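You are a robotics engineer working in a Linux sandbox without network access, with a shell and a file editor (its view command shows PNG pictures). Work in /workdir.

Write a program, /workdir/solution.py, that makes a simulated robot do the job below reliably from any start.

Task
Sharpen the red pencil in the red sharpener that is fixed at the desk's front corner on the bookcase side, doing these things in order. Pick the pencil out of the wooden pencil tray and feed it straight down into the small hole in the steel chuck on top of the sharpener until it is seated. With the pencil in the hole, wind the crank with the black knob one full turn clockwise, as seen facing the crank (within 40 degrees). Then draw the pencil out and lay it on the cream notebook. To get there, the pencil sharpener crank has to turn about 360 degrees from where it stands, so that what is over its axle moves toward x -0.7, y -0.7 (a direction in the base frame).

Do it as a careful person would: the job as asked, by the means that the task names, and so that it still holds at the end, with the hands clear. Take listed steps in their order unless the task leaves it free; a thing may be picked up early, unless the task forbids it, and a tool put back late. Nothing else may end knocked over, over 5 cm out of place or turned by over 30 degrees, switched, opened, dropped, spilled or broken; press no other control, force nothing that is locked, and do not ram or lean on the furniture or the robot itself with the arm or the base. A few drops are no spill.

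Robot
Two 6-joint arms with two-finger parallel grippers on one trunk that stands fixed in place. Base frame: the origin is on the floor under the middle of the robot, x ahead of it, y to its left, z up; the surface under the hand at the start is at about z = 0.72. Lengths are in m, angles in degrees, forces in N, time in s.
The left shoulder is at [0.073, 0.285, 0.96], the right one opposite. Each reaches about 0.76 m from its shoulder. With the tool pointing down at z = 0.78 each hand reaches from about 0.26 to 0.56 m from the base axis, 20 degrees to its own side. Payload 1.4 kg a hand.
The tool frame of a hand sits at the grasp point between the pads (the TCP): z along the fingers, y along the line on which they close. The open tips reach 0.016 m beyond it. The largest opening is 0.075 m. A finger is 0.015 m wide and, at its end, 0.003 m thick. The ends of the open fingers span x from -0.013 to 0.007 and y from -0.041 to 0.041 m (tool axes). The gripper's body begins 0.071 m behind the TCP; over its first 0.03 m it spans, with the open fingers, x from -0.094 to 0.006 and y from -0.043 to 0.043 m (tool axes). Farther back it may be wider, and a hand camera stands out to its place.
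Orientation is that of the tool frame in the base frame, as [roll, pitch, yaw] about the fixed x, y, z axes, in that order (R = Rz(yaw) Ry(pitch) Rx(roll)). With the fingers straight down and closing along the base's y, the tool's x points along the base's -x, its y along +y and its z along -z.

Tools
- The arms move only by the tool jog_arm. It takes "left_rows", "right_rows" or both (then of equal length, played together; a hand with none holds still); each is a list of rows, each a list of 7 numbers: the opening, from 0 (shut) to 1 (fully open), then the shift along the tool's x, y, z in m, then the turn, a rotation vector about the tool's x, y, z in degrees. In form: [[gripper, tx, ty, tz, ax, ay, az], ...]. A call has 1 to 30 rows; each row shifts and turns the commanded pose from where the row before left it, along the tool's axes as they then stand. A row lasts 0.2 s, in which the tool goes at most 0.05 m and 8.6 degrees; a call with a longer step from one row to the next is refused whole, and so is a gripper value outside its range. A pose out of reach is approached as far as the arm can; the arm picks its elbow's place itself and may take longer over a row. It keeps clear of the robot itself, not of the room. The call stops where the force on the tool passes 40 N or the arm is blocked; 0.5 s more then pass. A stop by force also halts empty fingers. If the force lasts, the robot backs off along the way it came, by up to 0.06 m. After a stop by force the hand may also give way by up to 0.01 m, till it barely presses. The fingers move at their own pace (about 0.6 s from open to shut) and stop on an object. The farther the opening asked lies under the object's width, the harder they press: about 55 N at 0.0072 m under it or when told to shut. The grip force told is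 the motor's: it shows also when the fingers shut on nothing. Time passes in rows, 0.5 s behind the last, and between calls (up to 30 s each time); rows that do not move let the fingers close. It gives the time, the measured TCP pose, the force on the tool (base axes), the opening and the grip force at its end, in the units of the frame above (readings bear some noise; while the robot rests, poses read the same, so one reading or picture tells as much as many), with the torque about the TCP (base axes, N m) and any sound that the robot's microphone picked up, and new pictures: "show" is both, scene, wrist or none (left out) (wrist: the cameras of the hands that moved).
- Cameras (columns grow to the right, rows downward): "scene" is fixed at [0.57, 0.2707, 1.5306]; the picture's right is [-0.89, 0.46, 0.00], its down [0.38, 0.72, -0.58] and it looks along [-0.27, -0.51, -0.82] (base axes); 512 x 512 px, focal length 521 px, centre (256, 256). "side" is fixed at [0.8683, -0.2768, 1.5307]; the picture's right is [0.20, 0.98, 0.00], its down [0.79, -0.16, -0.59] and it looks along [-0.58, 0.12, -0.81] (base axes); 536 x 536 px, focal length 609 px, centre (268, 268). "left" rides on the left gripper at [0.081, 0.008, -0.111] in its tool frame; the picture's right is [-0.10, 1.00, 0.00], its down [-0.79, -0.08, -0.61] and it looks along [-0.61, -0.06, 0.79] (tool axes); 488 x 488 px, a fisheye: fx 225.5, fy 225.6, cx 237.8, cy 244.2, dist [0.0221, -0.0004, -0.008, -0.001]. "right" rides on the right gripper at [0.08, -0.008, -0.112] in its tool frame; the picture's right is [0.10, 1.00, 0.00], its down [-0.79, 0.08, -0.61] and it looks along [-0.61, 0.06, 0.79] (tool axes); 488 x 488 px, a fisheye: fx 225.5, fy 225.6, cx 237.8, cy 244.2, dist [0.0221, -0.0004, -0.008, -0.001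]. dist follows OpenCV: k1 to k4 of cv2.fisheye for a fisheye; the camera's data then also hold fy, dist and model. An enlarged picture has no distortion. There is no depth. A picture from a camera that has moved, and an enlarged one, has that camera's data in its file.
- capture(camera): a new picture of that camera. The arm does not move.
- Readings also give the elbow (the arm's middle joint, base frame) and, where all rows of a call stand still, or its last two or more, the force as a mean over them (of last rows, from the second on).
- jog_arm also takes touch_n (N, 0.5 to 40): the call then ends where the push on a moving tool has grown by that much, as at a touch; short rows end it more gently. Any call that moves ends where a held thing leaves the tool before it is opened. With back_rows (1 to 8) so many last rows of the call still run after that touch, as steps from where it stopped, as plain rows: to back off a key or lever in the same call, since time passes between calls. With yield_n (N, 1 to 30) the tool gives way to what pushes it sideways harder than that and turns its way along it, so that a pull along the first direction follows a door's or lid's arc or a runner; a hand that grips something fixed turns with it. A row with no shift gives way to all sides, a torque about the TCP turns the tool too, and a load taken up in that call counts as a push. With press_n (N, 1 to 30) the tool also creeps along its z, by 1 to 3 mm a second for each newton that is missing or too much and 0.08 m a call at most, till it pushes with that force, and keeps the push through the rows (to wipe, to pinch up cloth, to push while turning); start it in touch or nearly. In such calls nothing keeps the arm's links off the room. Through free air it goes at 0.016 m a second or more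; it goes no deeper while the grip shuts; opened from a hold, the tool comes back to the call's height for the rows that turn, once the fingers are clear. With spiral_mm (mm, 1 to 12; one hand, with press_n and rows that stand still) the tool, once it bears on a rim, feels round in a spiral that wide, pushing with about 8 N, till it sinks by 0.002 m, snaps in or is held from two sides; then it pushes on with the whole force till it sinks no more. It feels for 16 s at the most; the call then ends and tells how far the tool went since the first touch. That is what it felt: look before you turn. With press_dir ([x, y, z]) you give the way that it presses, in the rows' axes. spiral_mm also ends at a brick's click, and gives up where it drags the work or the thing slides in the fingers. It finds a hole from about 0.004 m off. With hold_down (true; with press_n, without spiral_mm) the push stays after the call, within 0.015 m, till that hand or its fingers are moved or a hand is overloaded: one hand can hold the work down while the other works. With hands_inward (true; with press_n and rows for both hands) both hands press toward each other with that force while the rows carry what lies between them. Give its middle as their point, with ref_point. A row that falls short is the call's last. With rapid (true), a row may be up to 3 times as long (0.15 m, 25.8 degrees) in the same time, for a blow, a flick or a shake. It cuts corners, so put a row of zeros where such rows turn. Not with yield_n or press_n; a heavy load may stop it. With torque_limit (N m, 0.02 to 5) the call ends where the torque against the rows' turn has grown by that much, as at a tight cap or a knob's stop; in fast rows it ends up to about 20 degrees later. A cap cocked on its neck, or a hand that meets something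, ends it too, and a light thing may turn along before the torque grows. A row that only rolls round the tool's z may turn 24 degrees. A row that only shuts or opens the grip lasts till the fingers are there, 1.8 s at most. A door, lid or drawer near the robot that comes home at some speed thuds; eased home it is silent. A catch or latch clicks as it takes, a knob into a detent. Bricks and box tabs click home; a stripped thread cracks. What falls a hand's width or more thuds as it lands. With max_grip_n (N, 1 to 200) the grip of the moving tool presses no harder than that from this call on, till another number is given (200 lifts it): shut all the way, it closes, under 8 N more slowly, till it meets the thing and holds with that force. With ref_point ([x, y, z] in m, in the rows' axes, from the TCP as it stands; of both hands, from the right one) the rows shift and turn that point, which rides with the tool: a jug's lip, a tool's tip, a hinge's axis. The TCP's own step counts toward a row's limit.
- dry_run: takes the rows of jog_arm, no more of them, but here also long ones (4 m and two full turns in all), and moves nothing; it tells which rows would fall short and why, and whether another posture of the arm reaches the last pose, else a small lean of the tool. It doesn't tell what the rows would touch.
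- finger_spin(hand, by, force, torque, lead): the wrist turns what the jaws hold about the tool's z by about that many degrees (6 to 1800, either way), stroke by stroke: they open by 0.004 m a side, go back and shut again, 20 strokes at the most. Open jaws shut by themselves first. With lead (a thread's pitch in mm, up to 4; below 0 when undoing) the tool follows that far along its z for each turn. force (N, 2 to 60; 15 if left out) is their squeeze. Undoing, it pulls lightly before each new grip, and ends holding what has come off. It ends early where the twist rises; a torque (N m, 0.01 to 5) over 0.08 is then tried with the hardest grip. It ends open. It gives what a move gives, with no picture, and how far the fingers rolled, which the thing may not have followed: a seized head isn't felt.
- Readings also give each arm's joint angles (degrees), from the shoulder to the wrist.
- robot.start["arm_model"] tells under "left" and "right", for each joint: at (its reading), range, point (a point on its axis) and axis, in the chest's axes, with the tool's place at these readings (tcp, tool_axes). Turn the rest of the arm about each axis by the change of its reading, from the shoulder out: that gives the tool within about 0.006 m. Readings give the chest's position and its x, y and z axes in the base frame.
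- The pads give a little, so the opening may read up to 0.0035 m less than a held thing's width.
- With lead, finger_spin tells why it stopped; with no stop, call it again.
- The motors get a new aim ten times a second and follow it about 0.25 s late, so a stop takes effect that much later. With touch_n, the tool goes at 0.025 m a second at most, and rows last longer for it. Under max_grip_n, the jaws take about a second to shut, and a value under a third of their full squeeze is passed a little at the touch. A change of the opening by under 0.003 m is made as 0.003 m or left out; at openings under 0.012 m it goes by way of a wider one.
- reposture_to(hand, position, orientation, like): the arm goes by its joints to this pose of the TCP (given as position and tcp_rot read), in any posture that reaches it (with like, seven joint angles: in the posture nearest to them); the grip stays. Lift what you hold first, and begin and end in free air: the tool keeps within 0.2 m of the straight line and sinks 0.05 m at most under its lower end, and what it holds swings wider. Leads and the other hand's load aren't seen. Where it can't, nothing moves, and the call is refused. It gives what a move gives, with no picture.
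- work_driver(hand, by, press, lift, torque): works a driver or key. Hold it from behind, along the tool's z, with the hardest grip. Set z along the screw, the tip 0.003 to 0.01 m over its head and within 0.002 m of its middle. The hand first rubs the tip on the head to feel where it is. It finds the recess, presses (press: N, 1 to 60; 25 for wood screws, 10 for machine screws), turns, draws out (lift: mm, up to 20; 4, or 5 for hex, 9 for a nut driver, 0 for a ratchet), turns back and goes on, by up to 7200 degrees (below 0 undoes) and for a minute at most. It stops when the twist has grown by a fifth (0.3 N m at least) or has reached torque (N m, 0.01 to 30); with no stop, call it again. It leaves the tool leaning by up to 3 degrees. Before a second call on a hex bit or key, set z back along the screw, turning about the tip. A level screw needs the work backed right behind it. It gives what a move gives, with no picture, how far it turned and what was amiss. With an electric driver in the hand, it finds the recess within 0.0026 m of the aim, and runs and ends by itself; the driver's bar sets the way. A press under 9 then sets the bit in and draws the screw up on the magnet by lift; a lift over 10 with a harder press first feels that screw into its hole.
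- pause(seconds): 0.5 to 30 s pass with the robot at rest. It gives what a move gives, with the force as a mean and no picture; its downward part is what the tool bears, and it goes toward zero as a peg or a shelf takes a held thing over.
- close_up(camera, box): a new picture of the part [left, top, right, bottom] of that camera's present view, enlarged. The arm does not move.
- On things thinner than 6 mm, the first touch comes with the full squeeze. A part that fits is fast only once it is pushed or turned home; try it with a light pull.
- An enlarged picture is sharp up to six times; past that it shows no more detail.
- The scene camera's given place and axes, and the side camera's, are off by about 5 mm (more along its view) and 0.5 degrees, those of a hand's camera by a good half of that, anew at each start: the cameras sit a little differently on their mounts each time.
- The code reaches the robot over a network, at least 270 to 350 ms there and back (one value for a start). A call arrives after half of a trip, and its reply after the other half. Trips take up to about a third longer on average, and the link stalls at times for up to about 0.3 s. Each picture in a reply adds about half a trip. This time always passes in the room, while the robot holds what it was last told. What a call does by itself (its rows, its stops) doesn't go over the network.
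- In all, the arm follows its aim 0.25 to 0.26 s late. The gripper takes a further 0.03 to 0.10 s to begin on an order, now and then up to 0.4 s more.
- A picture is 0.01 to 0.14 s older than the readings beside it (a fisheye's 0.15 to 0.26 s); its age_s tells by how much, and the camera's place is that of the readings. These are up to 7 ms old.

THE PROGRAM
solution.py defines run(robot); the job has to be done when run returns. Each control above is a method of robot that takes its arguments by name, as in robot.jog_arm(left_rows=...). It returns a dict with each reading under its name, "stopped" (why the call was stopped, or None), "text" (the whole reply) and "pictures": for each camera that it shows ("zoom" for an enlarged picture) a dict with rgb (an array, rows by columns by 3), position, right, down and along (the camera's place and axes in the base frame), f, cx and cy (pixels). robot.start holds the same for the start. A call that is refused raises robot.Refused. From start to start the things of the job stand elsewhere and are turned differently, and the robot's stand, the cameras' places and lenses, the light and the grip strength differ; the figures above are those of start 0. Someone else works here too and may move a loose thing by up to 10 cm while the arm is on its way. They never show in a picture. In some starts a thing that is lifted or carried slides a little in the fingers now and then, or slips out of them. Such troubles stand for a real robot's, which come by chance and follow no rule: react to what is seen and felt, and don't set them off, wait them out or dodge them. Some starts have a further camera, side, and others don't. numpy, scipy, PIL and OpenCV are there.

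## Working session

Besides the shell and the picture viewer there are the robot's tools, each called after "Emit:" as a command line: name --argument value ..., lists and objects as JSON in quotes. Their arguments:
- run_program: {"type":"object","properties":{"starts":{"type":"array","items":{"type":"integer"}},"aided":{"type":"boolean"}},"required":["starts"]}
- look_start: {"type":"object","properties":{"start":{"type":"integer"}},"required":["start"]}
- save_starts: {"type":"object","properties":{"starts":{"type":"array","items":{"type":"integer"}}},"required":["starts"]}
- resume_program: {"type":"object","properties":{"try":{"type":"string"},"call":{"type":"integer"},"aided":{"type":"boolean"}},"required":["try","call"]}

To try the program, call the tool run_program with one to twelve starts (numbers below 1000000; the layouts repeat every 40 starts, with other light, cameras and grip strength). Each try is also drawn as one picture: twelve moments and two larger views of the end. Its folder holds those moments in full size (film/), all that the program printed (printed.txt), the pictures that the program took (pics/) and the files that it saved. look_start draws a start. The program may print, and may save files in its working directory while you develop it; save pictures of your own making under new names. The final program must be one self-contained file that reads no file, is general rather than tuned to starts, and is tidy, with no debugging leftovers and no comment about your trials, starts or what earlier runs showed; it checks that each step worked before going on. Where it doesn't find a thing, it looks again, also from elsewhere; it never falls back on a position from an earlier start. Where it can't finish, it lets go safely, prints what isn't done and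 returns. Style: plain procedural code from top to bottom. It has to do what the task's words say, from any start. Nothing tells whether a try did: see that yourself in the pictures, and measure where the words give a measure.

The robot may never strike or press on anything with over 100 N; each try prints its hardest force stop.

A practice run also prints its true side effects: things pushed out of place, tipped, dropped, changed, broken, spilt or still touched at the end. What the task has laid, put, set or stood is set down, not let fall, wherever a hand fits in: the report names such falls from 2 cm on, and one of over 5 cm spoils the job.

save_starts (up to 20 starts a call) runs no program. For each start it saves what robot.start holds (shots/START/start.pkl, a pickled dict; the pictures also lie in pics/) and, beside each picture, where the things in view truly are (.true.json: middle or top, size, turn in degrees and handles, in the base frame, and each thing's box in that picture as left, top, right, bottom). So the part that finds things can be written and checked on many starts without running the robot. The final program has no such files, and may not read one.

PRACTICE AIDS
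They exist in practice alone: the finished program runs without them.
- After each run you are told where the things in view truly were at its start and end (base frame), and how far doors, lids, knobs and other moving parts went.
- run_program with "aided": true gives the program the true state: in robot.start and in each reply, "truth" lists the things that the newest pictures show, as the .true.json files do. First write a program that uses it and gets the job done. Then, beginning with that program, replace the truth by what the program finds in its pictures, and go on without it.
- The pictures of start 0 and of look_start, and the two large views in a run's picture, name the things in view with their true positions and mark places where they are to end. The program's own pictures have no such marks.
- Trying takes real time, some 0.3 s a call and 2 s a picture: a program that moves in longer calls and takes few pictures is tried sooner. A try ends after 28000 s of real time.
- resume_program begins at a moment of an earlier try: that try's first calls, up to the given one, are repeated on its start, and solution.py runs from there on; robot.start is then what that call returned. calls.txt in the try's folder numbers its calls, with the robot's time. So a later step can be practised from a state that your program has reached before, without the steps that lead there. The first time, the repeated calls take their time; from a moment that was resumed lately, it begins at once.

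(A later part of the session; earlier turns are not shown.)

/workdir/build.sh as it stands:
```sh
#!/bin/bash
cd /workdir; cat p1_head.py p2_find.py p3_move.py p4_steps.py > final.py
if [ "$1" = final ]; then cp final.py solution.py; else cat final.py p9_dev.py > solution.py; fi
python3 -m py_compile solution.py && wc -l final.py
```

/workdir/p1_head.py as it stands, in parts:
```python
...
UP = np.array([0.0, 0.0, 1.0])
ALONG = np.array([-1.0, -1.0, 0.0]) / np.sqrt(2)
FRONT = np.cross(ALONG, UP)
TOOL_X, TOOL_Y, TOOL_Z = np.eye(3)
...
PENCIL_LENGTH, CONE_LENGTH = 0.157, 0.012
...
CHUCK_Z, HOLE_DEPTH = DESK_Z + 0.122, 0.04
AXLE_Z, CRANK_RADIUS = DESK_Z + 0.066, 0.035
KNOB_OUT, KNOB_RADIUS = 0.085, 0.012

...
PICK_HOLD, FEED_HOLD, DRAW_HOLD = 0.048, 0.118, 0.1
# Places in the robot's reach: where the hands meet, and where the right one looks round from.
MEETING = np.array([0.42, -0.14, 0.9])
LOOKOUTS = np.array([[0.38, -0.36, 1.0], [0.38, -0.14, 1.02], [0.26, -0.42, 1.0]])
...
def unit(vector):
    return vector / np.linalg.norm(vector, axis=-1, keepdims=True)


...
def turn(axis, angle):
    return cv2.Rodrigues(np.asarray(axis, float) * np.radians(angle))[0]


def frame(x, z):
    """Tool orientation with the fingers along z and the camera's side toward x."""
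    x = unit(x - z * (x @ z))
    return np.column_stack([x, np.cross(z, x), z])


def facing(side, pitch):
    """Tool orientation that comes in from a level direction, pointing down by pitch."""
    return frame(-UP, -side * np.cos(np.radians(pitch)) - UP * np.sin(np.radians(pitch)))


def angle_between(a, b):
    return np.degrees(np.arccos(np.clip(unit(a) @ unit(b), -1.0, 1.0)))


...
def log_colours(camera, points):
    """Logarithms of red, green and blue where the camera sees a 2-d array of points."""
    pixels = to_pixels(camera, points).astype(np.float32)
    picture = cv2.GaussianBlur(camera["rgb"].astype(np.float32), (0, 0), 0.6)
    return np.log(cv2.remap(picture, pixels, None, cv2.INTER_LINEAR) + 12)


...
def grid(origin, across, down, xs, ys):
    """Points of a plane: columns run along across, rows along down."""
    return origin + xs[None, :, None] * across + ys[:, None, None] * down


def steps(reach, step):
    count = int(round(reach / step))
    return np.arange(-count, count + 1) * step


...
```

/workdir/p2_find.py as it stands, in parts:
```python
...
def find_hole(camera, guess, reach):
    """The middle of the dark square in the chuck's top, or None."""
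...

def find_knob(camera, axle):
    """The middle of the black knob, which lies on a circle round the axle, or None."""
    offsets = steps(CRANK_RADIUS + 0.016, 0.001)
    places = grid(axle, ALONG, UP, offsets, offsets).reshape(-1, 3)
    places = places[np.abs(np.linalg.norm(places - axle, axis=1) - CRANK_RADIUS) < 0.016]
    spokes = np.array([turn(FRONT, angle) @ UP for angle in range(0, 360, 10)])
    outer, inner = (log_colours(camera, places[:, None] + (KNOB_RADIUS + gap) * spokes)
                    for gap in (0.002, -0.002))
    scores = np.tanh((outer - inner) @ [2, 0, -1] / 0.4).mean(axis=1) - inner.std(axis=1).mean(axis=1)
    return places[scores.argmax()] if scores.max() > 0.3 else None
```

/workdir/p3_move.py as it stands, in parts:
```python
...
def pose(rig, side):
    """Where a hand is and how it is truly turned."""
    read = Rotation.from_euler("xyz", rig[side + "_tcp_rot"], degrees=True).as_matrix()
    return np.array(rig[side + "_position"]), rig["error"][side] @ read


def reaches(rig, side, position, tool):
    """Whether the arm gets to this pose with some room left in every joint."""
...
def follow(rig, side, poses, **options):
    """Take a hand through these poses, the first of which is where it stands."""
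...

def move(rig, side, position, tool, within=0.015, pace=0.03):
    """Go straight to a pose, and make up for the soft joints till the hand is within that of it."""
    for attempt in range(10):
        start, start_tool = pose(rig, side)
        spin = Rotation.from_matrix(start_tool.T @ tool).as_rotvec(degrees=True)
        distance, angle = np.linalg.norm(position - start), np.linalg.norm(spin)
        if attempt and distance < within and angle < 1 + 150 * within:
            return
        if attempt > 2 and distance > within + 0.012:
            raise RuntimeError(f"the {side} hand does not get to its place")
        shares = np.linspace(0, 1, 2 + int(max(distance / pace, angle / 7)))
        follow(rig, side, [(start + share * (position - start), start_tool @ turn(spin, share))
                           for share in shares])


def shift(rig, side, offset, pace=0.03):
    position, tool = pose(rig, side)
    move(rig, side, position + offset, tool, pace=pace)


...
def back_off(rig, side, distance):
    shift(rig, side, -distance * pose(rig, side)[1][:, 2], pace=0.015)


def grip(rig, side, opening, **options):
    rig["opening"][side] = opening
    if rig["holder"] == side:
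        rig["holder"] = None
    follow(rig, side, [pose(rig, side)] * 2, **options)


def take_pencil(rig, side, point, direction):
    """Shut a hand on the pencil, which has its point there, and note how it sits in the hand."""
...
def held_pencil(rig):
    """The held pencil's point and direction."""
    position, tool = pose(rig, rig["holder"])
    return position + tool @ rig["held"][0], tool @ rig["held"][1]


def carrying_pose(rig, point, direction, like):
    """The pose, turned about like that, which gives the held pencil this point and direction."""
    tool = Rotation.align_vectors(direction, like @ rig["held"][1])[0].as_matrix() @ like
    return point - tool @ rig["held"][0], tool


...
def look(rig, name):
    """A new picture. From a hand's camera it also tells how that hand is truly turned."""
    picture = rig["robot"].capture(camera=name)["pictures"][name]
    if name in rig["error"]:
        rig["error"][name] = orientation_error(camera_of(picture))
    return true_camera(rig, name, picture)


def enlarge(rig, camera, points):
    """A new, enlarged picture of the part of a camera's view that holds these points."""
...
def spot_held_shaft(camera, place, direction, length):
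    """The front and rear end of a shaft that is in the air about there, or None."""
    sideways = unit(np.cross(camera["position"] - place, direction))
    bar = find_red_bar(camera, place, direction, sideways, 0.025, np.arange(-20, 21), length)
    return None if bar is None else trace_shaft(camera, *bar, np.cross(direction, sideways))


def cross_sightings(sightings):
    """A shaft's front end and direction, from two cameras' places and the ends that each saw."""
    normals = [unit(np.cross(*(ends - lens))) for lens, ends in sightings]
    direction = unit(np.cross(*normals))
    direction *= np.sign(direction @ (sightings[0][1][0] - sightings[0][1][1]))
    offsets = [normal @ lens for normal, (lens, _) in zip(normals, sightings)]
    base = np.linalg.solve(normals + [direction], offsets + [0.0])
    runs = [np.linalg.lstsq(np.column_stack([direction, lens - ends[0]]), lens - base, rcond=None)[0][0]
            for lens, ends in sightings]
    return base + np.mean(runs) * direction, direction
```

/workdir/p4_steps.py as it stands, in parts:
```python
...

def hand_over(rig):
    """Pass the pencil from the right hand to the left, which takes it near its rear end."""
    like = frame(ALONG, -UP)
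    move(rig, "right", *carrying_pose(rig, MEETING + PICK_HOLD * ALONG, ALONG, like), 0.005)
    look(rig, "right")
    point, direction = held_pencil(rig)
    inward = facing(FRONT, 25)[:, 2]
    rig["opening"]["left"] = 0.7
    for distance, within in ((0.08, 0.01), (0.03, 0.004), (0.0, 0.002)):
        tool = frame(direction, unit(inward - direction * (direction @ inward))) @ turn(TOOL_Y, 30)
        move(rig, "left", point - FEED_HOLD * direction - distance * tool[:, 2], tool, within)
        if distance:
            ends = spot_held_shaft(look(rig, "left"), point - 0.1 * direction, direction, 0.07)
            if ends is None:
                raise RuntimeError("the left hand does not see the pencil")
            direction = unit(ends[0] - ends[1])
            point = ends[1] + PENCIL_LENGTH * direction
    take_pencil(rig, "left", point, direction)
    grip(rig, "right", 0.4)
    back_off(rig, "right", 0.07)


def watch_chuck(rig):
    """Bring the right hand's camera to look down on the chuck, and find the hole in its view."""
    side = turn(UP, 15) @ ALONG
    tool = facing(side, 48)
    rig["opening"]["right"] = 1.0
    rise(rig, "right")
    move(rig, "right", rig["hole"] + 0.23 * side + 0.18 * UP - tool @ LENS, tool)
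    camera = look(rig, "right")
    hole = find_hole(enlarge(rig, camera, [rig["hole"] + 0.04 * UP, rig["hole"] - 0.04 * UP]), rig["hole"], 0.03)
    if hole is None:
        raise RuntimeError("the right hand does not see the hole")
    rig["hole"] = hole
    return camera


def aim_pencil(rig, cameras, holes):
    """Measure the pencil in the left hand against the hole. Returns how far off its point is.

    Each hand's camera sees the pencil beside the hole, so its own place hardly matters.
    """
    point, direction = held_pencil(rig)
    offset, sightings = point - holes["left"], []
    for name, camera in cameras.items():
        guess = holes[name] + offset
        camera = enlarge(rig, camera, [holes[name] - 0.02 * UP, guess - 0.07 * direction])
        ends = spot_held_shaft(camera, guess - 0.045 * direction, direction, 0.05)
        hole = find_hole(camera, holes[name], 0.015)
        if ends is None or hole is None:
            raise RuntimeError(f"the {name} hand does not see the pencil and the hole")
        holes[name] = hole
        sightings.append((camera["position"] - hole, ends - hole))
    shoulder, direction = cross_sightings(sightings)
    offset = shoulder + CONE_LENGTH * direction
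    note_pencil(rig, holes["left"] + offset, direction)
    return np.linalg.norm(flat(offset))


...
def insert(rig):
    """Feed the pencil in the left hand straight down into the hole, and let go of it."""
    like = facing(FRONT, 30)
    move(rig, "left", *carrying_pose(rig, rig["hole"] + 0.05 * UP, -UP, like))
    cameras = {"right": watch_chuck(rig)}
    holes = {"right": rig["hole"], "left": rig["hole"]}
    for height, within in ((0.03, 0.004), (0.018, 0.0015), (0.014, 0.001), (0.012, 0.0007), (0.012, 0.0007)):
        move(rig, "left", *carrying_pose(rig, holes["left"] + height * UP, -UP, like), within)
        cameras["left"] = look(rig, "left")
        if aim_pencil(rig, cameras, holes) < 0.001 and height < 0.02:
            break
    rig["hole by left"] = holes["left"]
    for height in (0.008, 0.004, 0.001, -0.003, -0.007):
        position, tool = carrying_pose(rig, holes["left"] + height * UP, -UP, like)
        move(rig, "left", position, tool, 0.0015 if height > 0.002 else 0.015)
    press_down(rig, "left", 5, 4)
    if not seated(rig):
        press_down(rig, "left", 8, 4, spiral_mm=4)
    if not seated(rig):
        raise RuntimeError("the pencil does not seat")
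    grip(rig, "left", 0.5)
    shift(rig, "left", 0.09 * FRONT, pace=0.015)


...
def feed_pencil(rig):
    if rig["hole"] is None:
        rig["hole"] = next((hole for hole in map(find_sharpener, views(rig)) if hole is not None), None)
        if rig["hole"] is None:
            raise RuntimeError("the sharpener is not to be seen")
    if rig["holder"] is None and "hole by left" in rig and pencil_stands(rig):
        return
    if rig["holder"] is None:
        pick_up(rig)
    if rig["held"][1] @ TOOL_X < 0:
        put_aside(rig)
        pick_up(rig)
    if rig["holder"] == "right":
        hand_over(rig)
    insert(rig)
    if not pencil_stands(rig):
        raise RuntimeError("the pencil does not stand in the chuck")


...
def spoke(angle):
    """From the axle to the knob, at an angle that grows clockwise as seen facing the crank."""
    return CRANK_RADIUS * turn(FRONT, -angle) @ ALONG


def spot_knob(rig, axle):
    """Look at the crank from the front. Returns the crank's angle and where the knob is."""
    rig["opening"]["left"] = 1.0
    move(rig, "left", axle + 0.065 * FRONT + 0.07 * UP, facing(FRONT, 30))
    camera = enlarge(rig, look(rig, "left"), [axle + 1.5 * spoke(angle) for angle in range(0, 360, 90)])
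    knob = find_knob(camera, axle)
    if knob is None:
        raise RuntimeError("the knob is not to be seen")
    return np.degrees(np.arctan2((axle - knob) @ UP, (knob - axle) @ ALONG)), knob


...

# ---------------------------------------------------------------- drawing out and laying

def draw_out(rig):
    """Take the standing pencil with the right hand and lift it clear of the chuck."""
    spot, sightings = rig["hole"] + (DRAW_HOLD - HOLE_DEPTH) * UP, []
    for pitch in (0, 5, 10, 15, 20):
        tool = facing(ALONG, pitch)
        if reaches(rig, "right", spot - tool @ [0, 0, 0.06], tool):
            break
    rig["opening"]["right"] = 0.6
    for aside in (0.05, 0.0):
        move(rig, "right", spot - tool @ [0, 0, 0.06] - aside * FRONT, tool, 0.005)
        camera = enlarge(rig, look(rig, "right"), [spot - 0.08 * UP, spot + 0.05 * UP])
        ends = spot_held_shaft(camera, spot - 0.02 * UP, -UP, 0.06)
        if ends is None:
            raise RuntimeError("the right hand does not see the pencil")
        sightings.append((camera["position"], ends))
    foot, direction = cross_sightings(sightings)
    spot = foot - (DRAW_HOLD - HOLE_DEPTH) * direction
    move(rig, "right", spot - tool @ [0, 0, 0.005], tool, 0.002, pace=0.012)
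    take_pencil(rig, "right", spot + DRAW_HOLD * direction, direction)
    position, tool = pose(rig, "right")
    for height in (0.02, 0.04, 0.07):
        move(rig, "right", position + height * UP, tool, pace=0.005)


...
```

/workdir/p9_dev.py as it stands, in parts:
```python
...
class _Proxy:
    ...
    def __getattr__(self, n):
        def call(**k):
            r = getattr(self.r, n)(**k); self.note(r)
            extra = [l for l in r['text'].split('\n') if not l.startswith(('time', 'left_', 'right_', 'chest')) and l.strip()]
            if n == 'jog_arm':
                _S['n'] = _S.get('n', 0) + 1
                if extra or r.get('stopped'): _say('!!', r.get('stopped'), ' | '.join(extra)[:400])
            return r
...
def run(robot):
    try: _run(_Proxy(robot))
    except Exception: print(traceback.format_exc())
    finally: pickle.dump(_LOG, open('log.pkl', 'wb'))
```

```bash
cd /workdir && python3 - <<'E'
def sub(fn,a,b):
    s=open(fn).read(); assert s.count(a)==1,(fn,a,s.count(a)); open(fn,'w').write(s.replace(a,b))
def between(fn,a,b,new):
    s=open(fn).read(); i=s.index(a); j=s.index(b,i) if b else len(s); open(fn,'w').write(s[:i]+new+s[j:])
sub('p1_head.py','KNOB_OUT, KNOB_RADIUS = 0.085, 0.012','KNOB_OUT, KNOB_RADIUS = 0.085, 0.0125')
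sub('p1_head.py','[0.42, -0.14, 0.9]','[0.42, -0.14, 0.92]')
between('p2_find.py','def find_knob(',None,'''def find_knob(camera, axle):
    """The middle of the black knob, as it appears in the crank's plane, or None."""
    offsets = steps(CRANK_RADIUS + 0.025, 0.001)
    places = grid(axle, ALONG, UP, offsets, offsets).reshape(-1, 1, 3)
    circle = KNOB_RADIUS * np.array([turn(FRONT, angle) @ UP for angle in range(0, 360, 15)])
    rings = np.array([log_colours(camera, places + share * circle) for share in (0.3, 0.6, 0.85, 1.2)])
    not_black = 2 * rings.max(axis=3) - rings.min(axis=3)
    disc = not_black[:3].mean(axis=(0, 2))
    scores = np.tanh((not_black[3] - not_black[2]) / 0.4).mean(axis=1) - (disc - disc.min())
    return places[scores.argmax(), 0] if scores.max() > 0.4 else None
''')
between('p3_move.py','def move(','def shift(','''def move(rig, side, position, tool, within=0.015, pace=0.03):
    """Go straight to a pose, and make up for the soft joints till the hand is within that of it."""
    shortfall = np.zeros(3)
    for correction in range(10):
        start, start_tool = pose(rig, side)
        spin = Rotation.from_matrix(start_tool.T @ tool).as_rotvec(degrees=True)
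        distance, angle = np.linalg.norm(position - start), np.linalg.norm(spin)
        if correction and distance < within and angle < 1 + 150 * within:
            return
        if np.linalg.norm(shortfall) > 0.03:
            raise RuntimeError(f"the {side} hand does not get to its place")
        shares = np.linspace(0, 1, 2 + int(max(distance / pace, angle / 7)))
        follow(rig, side, [(start + share * (position - start), start_tool @ turn(spin, share))
                           for share in shares])
        if correction:
            shortfall += position - pose(rig, side)[0]


''')
between('p3_move.py','def cross_sightings(',None,'''def cross_rays(rays):
    """The point nearest to some lines, each given by two points on it."""
    squares = [np.eye(3) - np.outer(unit(b - a), unit(b - a)) for a, b in rays]
    return np.linalg.solve(sum(squares), sum(square @ a for square, (a, _) in zip(squares, rays)))


def cross_sightings(sightings):
    """A shaft's front end, rear end and direction, from two cameras' places and the ends seen."""
    normals = [unit(np.cross(*(ends - lens))) for lens, ends in sightings]
    offsets = [normal @ lens for normal, (lens, _) in zip(normals, sightings)]
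    direction = unit(np.cross(*normals))
    base = np.linalg.solve(normals + [direction], offsets + [0.0])
    front, rear = np.mean([[cross_rays([(base, base + direction), (lens, end)]) for end in ends]
                           for lens, ends in sightings], axis=0)
    return front, rear, direction * np.sign(direction @ (front - rear))


def survey_shaft(rig, side, tool, stands, place, direction):
    """Measure a shaft that is in the air about there, by looking from two places of a hand."""
    sightings = []
    for position in stands:
        move(rig, side, position, tool, 0.006)
        camera = enlarge(rig, look(rig, side), [place + 0.08 * direction, place - 0.08 * direction])
        ends = spot_held_shaft(camera, place, direction, 0.06)
        if ends is None:
            raise RuntimeError(f"the {side} hand does not see the pencil")
        sightings.append((camera["position"], ends))
    front, rear, seen = cross_sightings(sightings)
    if angle_between(seen, direction) > 25 or np.linalg.norm(np.cross(place - front, seen)) > 0.045:
        raise RuntimeError(f"the {side} hand's views of the pencil do not agree")
    return front, rear, seen
''')
between('p4_steps.py','def hand_over(','def watch_chuck(','''def taking_tool(direction):
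    """How the left hand is turned to take a level pencil, leaning away from the right hand."""
    inward = facing(FRONT, 25)[:, 2]
    return frame(direction, unit(inward - direction * (direction @ inward))) @ turn(TOOL_Y, 30)


def hand_over(rig):
    """Pass the pencil from the right hand to the left, which takes it near its rear end."""
    like = frame(ALONG, -UP)
    move(rig, "right", *carrying_pose(rig, MEETING + PICK_HOLD * ALONG, ALONG, like), 0.005)
    look(rig, "right")
    point, direction = held_pencil(rig)
    spot, tool = point - FEED_HOLD * direction, taking_tool(direction)
    rig["opening"]["left"] = 0.7
    stands = [spot - 0.09 * tool[:, 2] - 0.05 * UP, spot - 0.06 * tool[:, 2] + 0.01 * UP]
    _, rear, direction = survey_shaft(rig, "left", tool, stands, spot + 0.005 * direction, direction)
    point = rear + PENCIL_LENGTH * direction
    move(rig, "left", point - FEED_HOLD * direction, taking_tool(direction), 0.002, pace=0.012)
    take_pencil(rig, "left", point, direction)
    grip(rig, "right", 0.4)
    back_off(rig, "right", 0.07)


''')
sub('p4_steps.py','shoulder, direction = cross_sightings(sightings)','shoulder, _, direction = cross_sightings(sightings)')
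sub('p4_steps.py','rig["hole"] + 0.05 * UP, -UP, like))','rig["hole"] + 0.055 * UP, -UP, like))')
sub('p4_steps.py','((0.03, 0.004), (0.018, 0.0015), (0.014','((0.04, 0.004), (0.02, 0.0015), (0.014')
sub('p4_steps.py','hole = find_hole(camera, holes[name], 0.015)','hole = find_hole(camera, holes[name], 0.025)')
sub('p4_steps.py','rig["hole by left"] = holes["left"]','rig["sight of hole"] = (cameras["left"]["position"], holes["left"])')
sub('p4_steps.py','"hole by left" in rig','"sight of hole" in rig')
between('p4_steps.py','def spot_knob(','# ---------------------------------------------------------------- drawing','''def spot_knob(rig):
    """Look at the crank from two places in front of it. Returns its angle and where the knob is.

    The knob's distance also tells where on the left hand's line of sight the hole lies, and so
    where the axle is.
    """
    lens, hole = rig["sight of hole"]
    axle, rays = hole + (AXLE_Z - CHUCK_Z) * UP + KNOB_OUT * FRONT, []
    rig["opening"]["left"] = 1.0
    for aside in (-0.035, 0.035):
        move(rig, "left", axle + 0.07 * FRONT + 0.07 * UP + aside * ALONG, facing(FRONT, 30))
        camera = enlarge(rig, look(rig, "left"), [axle + 2 * spoke(angle) for angle in range(0, 360, 90)])
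        knob = find_knob(camera, axle)
        if knob is None:
            raise RuntimeError("the knob is not to be seen")
        rays.append((camera["position"], knob))
    knob = cross_rays(rays)
    arm = knob - axle - (hole - lens) * ((knob - axle) @ FRONT) / ((hole - lens) @ FRONT)
    if abs(np.linalg.norm(arm) - CRANK_RADIUS) > 0.012:
        raise RuntimeError("what looks like the knob is not on the crank")
    return np.degrees(np.arctan2(-arm @ UP, arm @ ALONG)), knob


def stroke(rig, knob, angle, sweep):
    """Take the knob and carry it round by up to half a turn, the hand rolling with it."""
    axle = knob - spoke(angle) + 0.003 * FRONT
    for pitch in (25, 30, 35, 40):
        poses = [(axle + spoke(angle + done), facing(FRONT, pitch) @ turn(TOOL_Z, done - sweep / 2))
                 for done in np.linspace(0, sweep, 31)]
        if all(reaches(rig, "left", *step) for step in poses[::10]):
            break
    position, tool = poses[0]
    rig["opening"]["left"] = 0.65
    move(rig, "left", position - 0.06 * tool[:, 2], tool, 0.006)
    move(rig, "left", position, tool, 0.002, pace=0.012)
    grip(rig, "left", 0, max_grip_n=10)
    if abs(rig["left_gripper_width"] - 2 * KNOB_RADIUS) > 0.007:
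        raise RuntimeError("the left hand missed the knob")
    rig["turned"] += sweep / 2
    follow(rig, "left", poses)
    grip(rig, "left", 0.8, max_grip_n=200)
    back_off(rig, "left", 0.06)


def wind_crank(rig):
    """Wind the crank stroke by stroke, and count its turn by where the knob is seen between them."""
    for _ in range(5):
        angle, knob = spot_knob(rig)
        seen = angle - rig.setdefault("first angle", angle)
        rig["turned"] += (seen - rig["turned"] + 180) % 360 - 180
        if rig["turned"] > 345:
            return
        stroke(rig, knob, angle, min(365 - rig["turned"], 188))
    raise RuntimeError("the crank does not come round")


''')
between('p4_steps.py','def draw_out(','    spot = foot -','''def draw_out(rig):
    """Take the standing pencil with the right hand and lift it clear of the chuck."""
    spot = rig["hole"] + (DRAW_HOLD - HOLE_DEPTH) * UP
    for pitch in (0, 5, 10, 15, 20):
        tool = facing(ALONG, pitch)
        stand = spot - 0.06 * tool[:, 2]
        if reaches(rig, "right", stand, tool):
            break
    rig["opening"]["right"] = 0.6
    foot, _, direction = survey_shaft(rig, "right", tool, [stand - 0.05 * FRONT, stand], spot - 0.02 * UP, -UP)
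''')
sub('p9_dev.py',"if not l.startswith(('time', 'left_', 'right_', 'chest')) and l.strip()]","if not l.startswith(('time', 'left_', 'right_', 'chest', 'stops so', 'stopped')) and l.strip() and 'joints allow' not in l]")
sub('p9_dev.py',"finally: pickle.dump(_LOG, open('log.pkl', 'wb'))","finally: pickle.dump(_LOG, open('log.pkl', 'wb')); print(('.' * 99 + '\\n') * 20)")
E
./build.sh
```

```text
937 final.py
```

Emit:
run_program --starts '[0,1,2]' --aided true

```text
start 0: the program ran to its end; ended at 259 s after 194 calls; force stops 0; side effects: none; picture: runs/010_start0/film.png
truly, at the start (base frame, m): pencil middle [0.56, -0.388, 0.728], turned -135.0 degrees; sharpener hole top [0.516, -0.035, 0.802], turned -135.0 degrees; pencil sharpener crank middle [0.449, -0.004, 0.786], turned to 0.0 degrees (shut 0.0, open 360.0); stamp book middle [0.452, -0.241, 0.726], turned 78.0 degrees; music box lid middle [0.228, -0.539, 0.796], turned to -0.0 degrees (shut 0.0, open 100.0); music box crank middle [0.166, -0.498, 0.758], turned to 0.1 degrees (shut 0.0, open 360.0); alarm clock hour button middle [0.119, -0.623, 0.782], slid to -0.0 (shut 0.0, open 0.002); music box middle [0.23, -0.541, 0.755], turned -135.0 degrees; alarm clock minute button middle [0.091, -0.64, 0.782], slid to -0.0 (shut 0.0, open 0.002); alarm switch middle [0.058, -0.662, 0.787], slid to 0.0 (shut 0.0, open 0.016); alarm clock middle [0.081, -0.647, 0.75], turned -147.0 degrees; snake plant middle [0.219, -0.757, 0.97], turned 45.0 degrees; coin purse middle [0.272, -0.371, 0.733]; shavings drawer middle [0.504, -0.024, 0.74], slid to 0.0 (shut 0.0, open 0.051); desk calendar middle [0.474, -0.573, 0.785], turned -135.0 degrees; receipt drawer middle [0.125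, -0.567, 0.626], slid to 0.0 (shut 0.0, open 0.296)
truly, at the end (base frame, m): pencil middle [0.514, -0.041, 0.88], turned 45.0 degrees; sharpener hole top [0.516, -0.035, 0.802], turned -135.0 degrees; pencil sharpener crank middle [0.45, -0.003, 0.78], turned to 14.0 degrees (shut 0.0, open 360.0); stamp book middle [0.452, -0.241, 0.726], turned 78.0 degrees; shavings drawer middle [0.504, -0.024, 0.74], slid to 0.0 (shut 0.0, open 0.051); letter drawer middle [0.437, -0.253, 0.624], slid to 0.0 (shut 0.0, open 0.296); guide book middle [0.725, -0.287, 0.815], turned -135.0 degrees; guide book middle [0.746, -0.265, 0.815], turned -135.0 degrees; guide book middle [0.767, -0.244, 0.815], turned -135.0 degrees; pencil middle [0.546, -0.374, 0.728], turned -135.0 degrees; pencil tray middle [0.56, -0.39, 0.726], turned 46.0 degrees; pencil middle [0.575, -0.403, 0.728], turned -135.0 degrees; coin purse middle [0.272, -0.371, 0.733]
truly, parts that move: pencil sharpener crank turns from 0 (shut) to 360 (open) degrees: 0 at the start, 0 to 14 on the way, 14 at the end; music box lid turns from 0 (shut) to 100 (open) degrees: -0 at the start, -0 to -0 on the way, -0 at the end; music box crank turns from 0 (shut) to 360 (open) degrees: 0.1 at the start, 0.1 to 0.1 on the way, 0.1 at the end; alarm clock hour button slides from 0 (shut) to 2 (open) mm: -0 at the start, -0 to -0 on the way, -0 at the end; alarm clock minute button slides from 0 (shut) to 2 (open) mm: -0 at the start, -0 to -0 on the way, -0 at the end; alarm switch slides from 0 (shut) to 16 (open) mm: 0 at the start, 0 to 0 on the way, 0 at the end; shavings drawer slides from 0 (shut) to 51 (open) mm: 0 at the start, 0 to 0 on the way, 0 at the end; receipt drawer slides from 0 (shut) to 296 (open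) mm: 0 at the start, 0 to 0 on the way, 0 at the end
103,0.7978] err [-0.2 -0.8  0.2] 0.3deg n 2 F [-2.4, 1.3, 2.6] w 0.0488 q [ 30  50 134 -73  74  87]
 255.8      grip left 0 0.0347 10.9 [-1.0, 1.9, 2.2]
Trouble with winding the crank: the left hand missed the knob.
 255.8  > get_clear
 257.2    grip left 0.6926666666666668 0.0515 0.1 [-0.8, 0.2, 2.6]
 258.6    move left [0.3983,0.0146,0.8133] err [-2.2 -2.2 -8.7] 1.6deg n 3 F [1.9, -1.7, -4.1] w 0.0515 q [ 29  46 143 -75  74  87]
Not done: winding the crank, laying the pencil on the notebook.
...................................................................................................
...................................................................................................
...................................................................................................
...................................................................................................
...................................................................................................
...................................................................................................
...................................................................................................
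...................................................................................................
...................................................................................................
...................................................................................................
...................................................................................................
...................................................................................................
...................................................................................................
...................................................................................................
...................................................................................................
...................................................................................................
...................................................................................................
...................................................................................................
...................................................................................................
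...................................................................................................

start 1: the program ran to its end; ended at 197 s after 136 calls; force stops 0; side effects: none; picture: runs/010_start1/film.png
truly, at the start (base frame, m): pencil middle [0.536, -0.305, 0.728], turned -135.0 degrees; sharpener hole top [0.481, 0.0, 0.802], turned -135.0 degrees; pencil sharpener crank middle [0.414, 0.031, 0.786], turned to 0.0 degrees (shut 0.0, open 360.0); stamp book middle [0.457, -0.192, 0.726], turned 143.0 degrees; coin purse middle [0.237, -0.336, 0.733]; shavings drawer middle [0.469, 0.012, 0.74], slid to 0.0 (shut 0.0, open 0.051); music box lid middle [0.192, -0.504, 0.796], turned to -0.0 degrees (shut 0.0, open 100.0); desk calendar middle [0.45, -0.49, 0.785], turned -135.0 degrees; music box crank middle [0.13, -0.463, 0.758], turned to 0.1 degrees (shut 0.0, open 360.0); pencil middle [0.522, -0.291, 0.728], turned -135.0 degrees; pencil tray middle [0.535, -0.306, 0.726], turned 45.0 degrees; music box middle [0.194, -0.506, 0.755], turned -135.0 degrees; pencil middle [0.55, -0.319, 0.728], turned -135.0 degrees; letter drawer middle [0.401, -0.218, 0.624], slid to 0.0 (shut 0.0, open 0.296); guide book middle [0.689, -0.251, 0.815], turned -135.0 degrees; alarm clock hour button middle [0.084, -0.587, 0.782], slid to -0.0 (shut 0.0, open 0.002)
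truly, at the end (base frame, m): pencil middle [0.46, -0.195, 0.736], turned -100.0 degrees; sharpener hole top [0.481, 0.0, 0.802], turned -135.0 degrees; pencil sharpener crank middle [0.414, 0.031, 0.786], turned to 359.4 degrees (shut 0.0, open 360.0); stamp book middle [0.456, -0.192, 0.726], turned 143.0 degrees; shavings drawer middle [0.469, 0.012, 0.74], slid to 0.0 (shut 0.0, open 0.051); pencil middle [0.523, -0.292, 0.728], turned -135.0 degrees; pencil tray middle [0.536, -0.307, 0.726], turned 45.0 degrees; pencil middle [0.551, -0.32, 0.728], turned -135.0 degrees; guide book middle [0.689, -0.251, 0.815], turned -135.0 degrees; guide book middle [0.711, -0.23, 0.815], turned -135.0 degrees; guide book middle [0.732, -0.209, 0.815], turned -135.0 degrees; letter drawer middle [0.401, -0.218, 0.624], slid to 0.0 (shut 0.0, open 0.296); coin purse middle [0.237, -0.336, 0.733]; desk calendar middle [0.45, -0.49, 0.785], turned -135.0 degrees; music box lid middle [0.192, -0.504, 0.796], turned to -0.0 degrees (shut 0.0, open 100.0)
truly, parts that move: pencil sharpener crank turns from 0 (shut) to 360 (open) degrees: 0 at the start, 0 to 359.4 on the way, 359.4 at the end; shavings drawer slides from 0 (shut) to 51 (open) mm: 0 at the start, 0 to 0 on the way, 0 at the end; music box lid turns from 0 (shut) to 100 (open) degrees: -0 at the start, -0 to -0 on the way, -0 at the end; music box crank turns from 0 (shut) to 360 (open) degrees: 0.1 at the start, 0.1 to 0.1 on the way, 0.1 at the end; letter drawer slides from 0 (shut) to 296 (open) mm: 0 at the start, 0 to 0 on the way, 0 at the end; alarm clock hour button slides from 0 (shut) to 2 (open) mm: -0 at the start, -0 to -0 on the way, -0 at the end
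456, -0.192, 0.726] yaw=143.0 tilt=0 foot_top_z=[0.72, 0.732]
 194.9  find_red_bar right ([0.4625,-0.1891,0.7275] [-0.1908,-0.9816,0.]) score 0.96 | centre=[0.46, -0.195, 0.736] yaw=-100.0 tilt=90 foot_top_z=[0.732, 0.739]
 194.9  trace_shaft right [[0.4497,-0.2612,0.7275],[0.4758,-0.1145,0.7275]] score 0.96 | centre=[0.46, -0.195, 0.736] yaw=-100.0 tilt=90 foot_top_z=[0.732, 0.739]
 194.9  cone_contrast 0.2622
 194.9  cone_contrast 0.132
Done: the pencil is sharpened and lies on the notebook.
...................................................................................................
...................................................................................................
...................................................................................................
...................................................................................................
...................................................................................................
...................................................................................................
...................................................................................................
...................................................................................................
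...................................................................................................
...................................................................................................
...................................................................................................
...................................................................................................
...................................................................................................
...................................................................................................
...................................................................................................
...................................................................................................
...................................................................................................
...................................................................................................
...................................................................................................
...................................................................................................

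start 2: the program ran to its end; ended at 322 s after 227 calls; force stops 0; side effects: none; picture: runs/010_start2/film.png
truly, at the start (base frame, m): pencil middle [0.584, -0.258, 0.728], turned -135.0 degrees; sharpener hole top [0.516, 0.035, 0.802], turned -135.0 degrees; pencil sharpener crank middle [0.449, 0.067, 0.786], turned to 0.0 degrees (shut 0.0, open 360.0); stamp book middle [0.433, -0.206, 0.726], turned 166.0 degrees; music box lid middle [0.228, -0.468, 0.796], turned to -0.0 degrees (shut 0.0, open 100.0); alarm clock hour button middle [0.119, -0.552, 0.782], slid to -0.0 (shut 0.0, open 0.002); music box crank middle [0.166, -0.427, 0.758], turned to 0.1 degrees (shut 0.0, open 360.0); music box middle [0.23, -0.47, 0.755], turned -135.0 degrees; alarm clock minute button middle [0.091, -0.57, 0.782], slid to -0.0 (shut 0.0, open 0.002); snake plant middle [0.219, -0.686, 0.97], turned 45.0 degrees; alarm switch middle [0.058, -0.592, 0.787], slid to 0.0 (shut 0.0, open 0.016); alarm clock middle [0.081, -0.576, 0.75], turned -147.0 degrees; coin purse middle [0.272, -0.301, 0.733]; shavings drawer middle [0.504, 0.047, 0.74], slid to 0.0 (shut 0.0, open 0.051); desk calendar middle [0.498, -0.443, 0.785], turned -135.0 degrees; receipt drawer middle [0.125, -0.496, 0.626], slid to 0.0 (shut 0.0, open 0.296)
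truly, at the end (base frame, m): pencil middle [0.442, -0.212, 0.736], turned -82.0 degrees; sharpener hole top [0.516, 0.035, 0.802], turned -135.0 degrees; pencil sharpener crank middle [0.449, 0.067, 0.783], turned to 367.0 degrees (shut 0.0, open 360.0); stamp book middle [0.433, -0.206, 0.726], turned 166.0 degrees; shavings drawer middle [0.504, 0.047, 0.74], slid to 0.0 (shut 0.0, open 0.051); pencil middle [0.57, -0.244, 0.728], turned -135.0 degrees; pencil tray middle [0.583, -0.259, 0.726], turned 45.0 degrees; pencil middle [0.598, -0.272, 0.728], turned -135.0 degrees; coin purse middle [0.272, -0.301, 0.733]; letter drawer middle [0.437, -0.182, 0.624], slid to 0.0 (shut 0.0, open 0.296); desk calendar middle [0.498, -0.443, 0.785], turned -135.0 degrees; guide book middle [0.725, -0.216, 0.815], turned -135.0 degrees; guide book middle [0.746, -0.195, 0.815], turned -135.0 degrees; guide book middle [0.767, -0.173, 0.815], turned -135.0 degrees; music box lid middle [0.228, -0.468, 0.796], turned to -0.0 degrees (shut 0.0, open 100.0); music box middle [0.23, -0.47, 0.755], turned -135.0 degrees
truly, parts that move: pencil sharpener crank turns from 0 (shut) to 360 (open) degrees: 0 at the start, 0 to 367 on the way, 367 at the end; music box lid turns from 0 (shut) to 100 (open) degrees: -0 at the start, -0 to -0 on the way, -0 at the end; alarm clock hour button slides from 0 (shut) to 2 (open) mm: -0 at the start, -0 to -0 on the way, -0 at the end; music box crank turns from 0 (shut) to 360 (open) degrees: 0.1 at the start, 0.1 to 0.1 on the way, 0.1 at the end; alarm clock minute button slides from 0 (shut) to 2 (open) mm: -0 at the start, -0 to -0 on the way, -0 at the end; alarm switch slides from 0 (shut) to 16 (open) mm: 0 at the start, 0 to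 0 on the way, 0 at the end; shavings drawer slides from 0 (shut) to 51 (open) mm: 0 at the start, 0 to 0 on the way, 0 at the end; receipt drawer slides from 0 (shut) to 296 (open) mm: 0 at the start, 0 to 0 on the way, 0 at the end
.433, -0.206, 0.726] yaw=166.0 tilt=0 foot_top_z=[0.72, 0.732]
 320.0  find_red_bar right ([0.4445,-0.2046,0.7275] [0.1564,-0.9877,0.]) score 0.97 | centre=[0.442, -0.212, 0.736] yaw=-82.0 tilt=90 foot_top_z=[0.732, 0.739]
 320.0  trace_shaft right [[0.4548,-0.2733,0.7275],[0.4325,-0.126,0.7275]] score 0.97 | centre=[0.442, -0.212, 0.736] yaw=-82.0 tilt=90 foot_top_z=[0.732, 0.739]
 320.0  cone_contrast 0.2836
 320.0  cone_contrast 0.2286
Done: the pencil is sharpened and lies on the notebook.
...................................................................................................
...................................................................................................
...................................................................................................
...................................................................................................
...................................................................................................
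...................................................................................................
...................................................................................................
...................................................................................................
...................................................................................................
...................................................................................................
...................................................................................................
...................................................................................................
...................................................................................................
...................................................................................................
...................................................................................................
...................................................................................................
...................................................................................................
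...................................................................................................
...................................................................................................
...................................................................................................
```

```bash
cd /workdir && for s in 0 2; do echo == $s; grep -E "spot_knob|find_knob|grip left 0 |Trouble|cross_s|take_pencil|press|!!" runs/010_start$s/printed.txt | cut -c1-250 | head -40; done; grep -n -A8 "> stroke" runs/010_start0/printed.txt | head -24 | cut -c1-180; ls runs/010_start0/film runs/010_start0/pics | head -30
```

```text
== 0
  20.2    press right (3 3) {} tcp [0.5409,-0.4067,0.7394] tip [0.5416,-0.4061,0.7227] F [-2.5, 0.4, 4.5] held 
  21.7    take_pencil None held ([0.5073,-0.4407,0.7257] [-0.7043,-0.7099,-0.]) in tool ([0.051,0.0019,-0.0044] [0.9352,-0.,-0.3542]) | centre=[0.562, -0.389, 0.728] yaw=102.0 tilt=90 foot_top_z=[0.724, 0.732]
  36.6    cross_sightings ([0.3993,-0.1623,0.933] [0.4494,-0.1154,0.9336] [-0.7302,-0.6832,-0.0085])
  46.2    grip left 0 0.0056 55.2 [2.4, -0.2, -0.9]
  46.2    take_pencil None held ([0.3348,-0.2227,0.9322] [-0.7302,-0.6832,-0.0085]) in tool ([0.0963,0.0003,0.0588] [0.8571,0.0003,0.5152]) | centre=[0.434, -0.127, 0.921] yaw=126.0 tilt=90 foot_top_z=[0.917, 0.925]
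  56.8    cross_sightings ([-0.0023,0.0076,0.0857] [-0.0027,0.0084,0.1311] [0.0103,-0.0177,-0.9998])
  68.1    cross_sightings ([0.0028,0.0022,0.029] [0.0032,0.0022,0.086] [-0.0076,0.0006,-1.])
  72.0    cross_sightings ([0.0004,0.0001,0.025] [0.0001,-0.0004,0.0801] [0.0053,0.0075,-1.])
  88.2    press left (5 4) {} tcp [0.5199,-0.0552,0.9292] tip [0.5286,-0.0634,0.9174] F [-1.7, 1.5, 7.2] held ([0.5432,-0.0805,0.846] [0.0461,-0.0309,-0.9985])
 100.2    !! stopped in row 20 (left hand): it sank and bears again, or is held from two sides; the commanded pose is now the measured one the left tool went since the first touch: [0.0074, -0.0024, -0.0378]
 100.2    press left (8 4) {'spiral_mm': 4} tcp [0.5237,-0.0543,0.8957] tip [0.5345,-0.0645,0.8879] F [-0.3, 0.3, 0.4] held ([0.5643,-0.0938,0.8258] [0.2751,-0.2023,-0.9399])
Trouble with feeding the pencil into the sharpener: the pencil does not seat.
 112.5    cross_sightings ([-0.0154,0.0335,0.0512] [-0.0191,0.0361,0.1071] [0.0664,-0.0475,-0.9967])
 117.7    cross_sightings ([0.001,-0.0003,0.0356] [0.0013,-0.0011,0.088] [-0.0062,0.0157,-0.9999])
 123.6    cross_sightings ([-0.0008,-0.002,0.0246] [-0.001,-0.0023,0.0794] [0.0039,0.0068,-1.])
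 129.4    cross_sightings ([0.0001,0.0009,0.023] [0.0004,0.0011,0.0768] [-0.0046,-0.0032,-1.])
 143.4    press left (5 4) {} tcp [0.5181,-0.052,0.8867] tip [0.5255,-0.0594,0.8736] F [-2.1, 1.6, 7.2] held ([0.5342,-0.0712,0.8037] [0.009,-0.0045,-0.9999])
 152.3    find_knob left [0.4386,-0.0431,0.796] score 0.98 | centre=[0.449, -0.004, 0.786] now=0.0 handles=[[0.433, -0.002, 0.786]]
 155.0    find_knob left [0.4463,-0.0353,0.798] score 0.98 | centre=[0.449, -0.004, 0.786] now=0.0 handles=[[0.433, -0.002, 0.786]]
 155.0    spot_knob (-1.307 [0.4269,-0.0135,0.8038])
 166.9      grip left 0 0.033 10.9 [-0.3, 2.0, 1.7]
Trouble with winding the crank: the left hand missed the knob.
 173.2    find_knob left [0.4386,-0.0431,0.796] score 0.98 | centre=[0.449, -0.004, 0.785] now=2.2 handles=[[0.433, -0.002, 0.785]]
 176.0    find_knob left [0.4456,-0.036,0.795] score 0.98 | centre=[0.449, -0.004, 0.785] now=2.2 handles=[[0.433, -0.002, 0.785]]
 176.0    spot_knob (-0.3604 [0.4273,-0.0151,0.8024])
 191.6      grip left 0 0.0323 7.8 [0.0, -1.1, -0.4]
Trouble with winding the crank: the left hand missed the knob.
 197.9    find_knob left [0.4379,-0.0438,0.796] score 0.98 | centre=[0.449, -0.004, 0.785] now=2.9 handles=[[0.433, -0.002, 0.784]]
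 200.7    find_knob left [0.4456,-0.036,0.794] score 0.98 | centre=[0.449, -0.004, 0.785] now=2.9 handles=[[0.433, -0.002, 0.784]]
 200.7    spot_knob (1.764 [0.4255,-0.0129,0.8026])
 215.0      grip left 0 0.0327 8.7 [-0.3, 0.8, -0.7]
Trouble with winding the crank: the left hand missed the knob.
 221.4    find_knob left [0.4379,-0.0438,0.794] score 0.98 | centre=[0.449, -0.004, 0.783] now=5.9 handles=[[0.434, -0.002, 0.782]]
 224.1    find_knob left [0.4456,-0.036,0.793] score 0.98 | centre=[0.449, -0.004, 0.783] now=5.9 handles=[[0.434, -0.002, 0.782]]
 224.1    spot_knob (4.394 [0.425,-0.0121,0.8014])
 235.1      grip left 0 0.0333 13.6 [-2.1, 1.0, 3.8]
Trouble with winding the crank: the left hand missed the knob.
 241.5    find_knob left [0.4386,-0.0431,0.789] score 0.98 | centre=[0.449, -0.004, 0.782] now=9.9 handles=[[0.434, -0.002, 0.78]]
 244.2    find_knob left [0.4463,-0.0353,0.79] score 0.98 | centre=[0.449, -0.004, 0.782] now=9.9 handles=[[0.434, -0.002, 0.78]]
 244.2    spot_knob (8.92 [0.4261,-0.0124,0.7978])
== 2
  33.0    press right (3 3) {} tcp [0.5739,-0.2728,0.7444] tip [0.5747,-0.2723,0.7277] F [-4.8, -0.4, 6.3] held 
  34.3    take_pencil None held ([0.5379,-0.309,0.7307] [-0.7069,-0.7073,0.]) in tool ([0.0536,0.0002,-0.0054] [0.9346,-0.0006,-0.3558]) | centre=[0.586, -0.259, 0.728] yaw=-45.0 tilt=90 foot_top_z=[0.724, 0.731]
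  50.2    cross_sightings ([0.407,-0.1716,0.9179] [0.4563,-0.1247,0.9175] [-0.7242,-0.6896,0.0068])
  60.6    grip left 0 0.0055 59.3 [2.1, 0.9, 1.3]
  60.6    take_pencil None held ([0.3426,-0.233,0.9186] [-0.7242,-0.6896,0.0068]) in tool ([0.0953,0.0009,0.0592] [0.8562,0.0008,0.5167]) | centre=[0.427, -0.137, 0.914] yaw=-9.0 tilt=89 foot_top_z=[0.908, 0.919]
  71.7    cross_sightings ([-0.0046,0.0363,0.0833] [-0.005,0.0375,0.1352] [0.0071,-0.0219,-0.9997])
  76.0    cross_sightings ([0.0032,0.0011,0.0291] [0.003,0.,0.0914] [0.0028,0.0167,-0.9999])
  87.8    cross_sightings ([-0.0003,-0.0006,0.0251] [-0.0005,-0.0005,0.0859] [0.0033,-0.0026,-1.])
 113.6    press left (5 4) {} tcp [0.5244,0.018,0.9139] tip [0.5325,0.0101,0.9015] F [-2.6, 1.4, 6.6] held ([0.5304,0.014,0.8307] [0.0169,-0.0115,-0.9998])
 130.9    !! None the left tool went since the first touch: [-0.0007, -0.0007, 0.0023]
 130.9    press left (8 4) {'spiral_mm': 4} tcp [0.5243,0.0218,0.9141] tip [0.5332,0.0117,0.904] F [-7.3, -0.1, 11.3] held ([0.5406,0.0061,0.8337] [0.1445,-0.1486,-0.9783])
Trouble with feeding the pencil into the sharpener: the pencil does not seat.
 142.9    cross_sightings ([-0.013,0.0451,0.0585] [-0.0091,0.0407,0.12] [-0.0635,0.0702,-0.9955])
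 149.4    cross_sightings ([0.0021,-0.0002,0.0267] [0.0026,-0.0016,0.091] [-0.0074,0.0222,-0.9997])
 156.7    cross_sightings ([-0.0017,-0.0023,0.0254] [-0.0018,-0.0025,0.0873] [0.0027,0.0034,-1.])
 166.2    cross_sightings ([0.0002,0.001,0.0251] [0.0003,0.0008,0.086] [-0.0016,0.0028,-1.])
 169.2    cross_sightings ([0.0002,0.001,0.0246] [0.0003,0.0008,0.0857] [-0.0029,0.0045,-1.])
 183.8    press left (5 4) {} tcp [0.5242,0.0207,0.8887] tip [0.5331,0.0116,0.8778] F [-5.3, 3.9, 7.5] held ([0.531,0.0132,0.8043] [0.0148,-0.0077,-0.9999])
 193.4    find_knob left [0.4393,0.0453,0.789] score 0.98 | centre=[0.449, 0.067, 0.786] now=0.0 handles=[[0.433, 0.068, 0.786]]
 196.2    find_knob left [0.4435,0.0495,0.791] score 0.98 | centre=[0.449, 0.067, 0.786] now=0.0 handles=[[0.433, 0.068, 0.786]]
 196.2    spot_knob (-0.2717 [0.4327,0.0617,0.7945])
 207.7      grip left 0 0.0277 12.1 [-2.6, 1.4, 1.1]
 221.8    find_knob left [0.4958,0.1019,0.793] score 0.98 | centre=[0.485, 0.102, 0.788] now=185.6 handles=[[0.483, 0.118, 0.789]]
 224.7    find_knob left [0.4987,0.1047,0.794] score 0.98 | centre=[0.485, 0.102, 0.788] now=185.6 handles=[[0.483, 0.118, 0.789]]
 224.7    spot_knob (-173.2 [0.488,0.1103,0.7965])
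 236.0      grip left 0 0.0322 9.4 [1.0, -0.3, 1.2]
Trouble with winding the crank: the left hand missed the knob.
 242.2    find_knob left [0.4937,0.0997,0.793] score 0.98 | centre=[0.485, 0.102, 0.789] now=187.0 handles=[[0.483, 0.118, 0.79]]
 245.0    find_knob left [0.4987,0.1047,0.796] score 0.98 | centre=[0.485, 0.102, 0.789] now=187.0 handles=[[0.483, 0.118, 0.79]]
 245.0    spot_knob (-174.4 [0.4806,0.1144,0.7995])
 255.5      grip left 0 0.027 12.0 [0.0, 0.1, 1.5]
 269.2    find_knob left [0.4407,0.0467,0.782] score 0.98 | centre=[0.449, 0.067, 0.783] now=367.0 handles=[[0.434, 0.069, 0.782]]
 272.1    find_knob left [0.4435,0.0495,0.786] score 0.98 | centre=[0.449, 0.067, 0.783] now=367.0 handles=[[0.434, 0.069, 0.782]]
 272.1    spot_knob (6.922 [0.4363,0.0578,0.7874])
 283.4    cross_sightings ([0.5153,0.05,0.8637] [0.5091,0.055,0.9627] [0.0624,-0.0507,-0.9968])
 289.1    take_pencil None held ([0.5178,0.048,0.8238] [0.0624,-0.0507,-0.9968]) in tool ([0.1006,-0.0017,0.0136] [0.9929,-0.0732,0.094]) | centre=[0.517, 0.038, 0.881] yaw=43.0 tilt=1 foot_top_z=[0.802, 0.959]
 311.1    press right (2 4) {} tcp [0.4366,-0.1778,0.7471] tip [0.4377,-0.1843,0.7317] F [-3.0, -0.8, 5.2] held ([0.4542,-0.2777,0.7437] [0.2282,-0.9736,0.0061])
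161: 155.0    > stroke
162- 161.0      move left [0.3863,0.027,0.8291] err [-0.  -0.5  1. ] 0.4deg n 2 F [0.1, -1.8, 3.6] w 0.0485 q [ 27  39 148 -76  72  86]
163- 164.1      move left [0.4248,-0.0114,0.8038] err [ 0.4 -0.2 -1.1] 0.2deg n 2 F [-2.2, 1.5, 2.4] w 0.0485 q [ 30  48 134 -71  74  87]
164- 166.9      grip left 0 0.033 10.9 [-0.3, 2.0, 1.7]
165-Trouble with winding the crank: the left hand missed the knob.
166- 166.9  > get_clear
167- 168.2    grip left 0.67 0.0502 0.1 [-0.6, 1.1, 1.1]
168- 169.6    move left [0.3991,0.0141,0.8176] err [-1.7 -1.1 -8.1] 1.3deg n 3 F [2.1, -0.5, -4.1] w 0.0502 q [ 29  43 143 -73  73  87]
169- 169.6  > wind_crank
--
177: 176.0    > stroke
178- 182.0      move left [0.3868,0.0255,0.8277] err [-0.8 -0.5  0.2] 0.2deg n 2 F [1.6, -0.3, 1.4] w 0.0488 q [ 28  40 148 -77  72  86]
179- 189.3      move left [0.4252,-0.0129,0.8024] err [-0.7  0.9 -1.1] 0.3deg n 6 F [1.5, -1.5, -3.0] w 0.0488 q [ 30  49 134 -72  74  87]
180- 191.6      grip left 0 0.0323 7.8 [0.0, -1.1, -0.4]
181-Trouble with winding the crank: the left hand missed the knob.
182- 191.6  > get_clear
183- 192.8    grip left 0.6606666666666667 0.0495 0.1 [1.2, -0.8, -1.5]
184- 194.3    move left [0.3984,0.013,0.8193] err [ 0.4 -1.1 -1.3] 0.7deg n 3 F [2.3, -2.2, -7.3] w 0.0495 q [ 29  43 144 -75  73  87]
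185- 194.3  > wind_crank
--
193: 200.7    > stroke
194- 206.7      move left [0.3849,0.0276,0.8279] err [ 0.7 -0.2 -0.4] 0.4deg n 2 F [1.1, -1.0, 2.7] w 0.0488 q [ 27  41 149 -78  72  86]
195- 212.8      move left [0.4234,-0.0108,0.8026] err [-0.1  0.2 -1.8] 0.2deg n 5 F [0.4, 0.2, -0.9] w 0.0488 q [ 30  49 134 -72  74  87]
196- 215.0      grip left 0 0.0327 8.7 [-0.3, 0.8, -0.7]
runs/010_start0/film:
00_0s.png
01_8s.png
02_27s.png
03_46s.png
04_64s.png
05_80s.png
06_113s.png
07_132s.png
08_161s.png
09_192s.png
10_230s.png
11_259s.png

runs/010_start0/pics:
000_left.json
000_left.png
000_right.json
000_right.png
000_scene.json
000_scene.png
000_side.json
000_side.png
001_scene.json
001_scene.png
003_scene.json
003_scene.png
004_zoom.json
004_zoom.png
007_right.json
```

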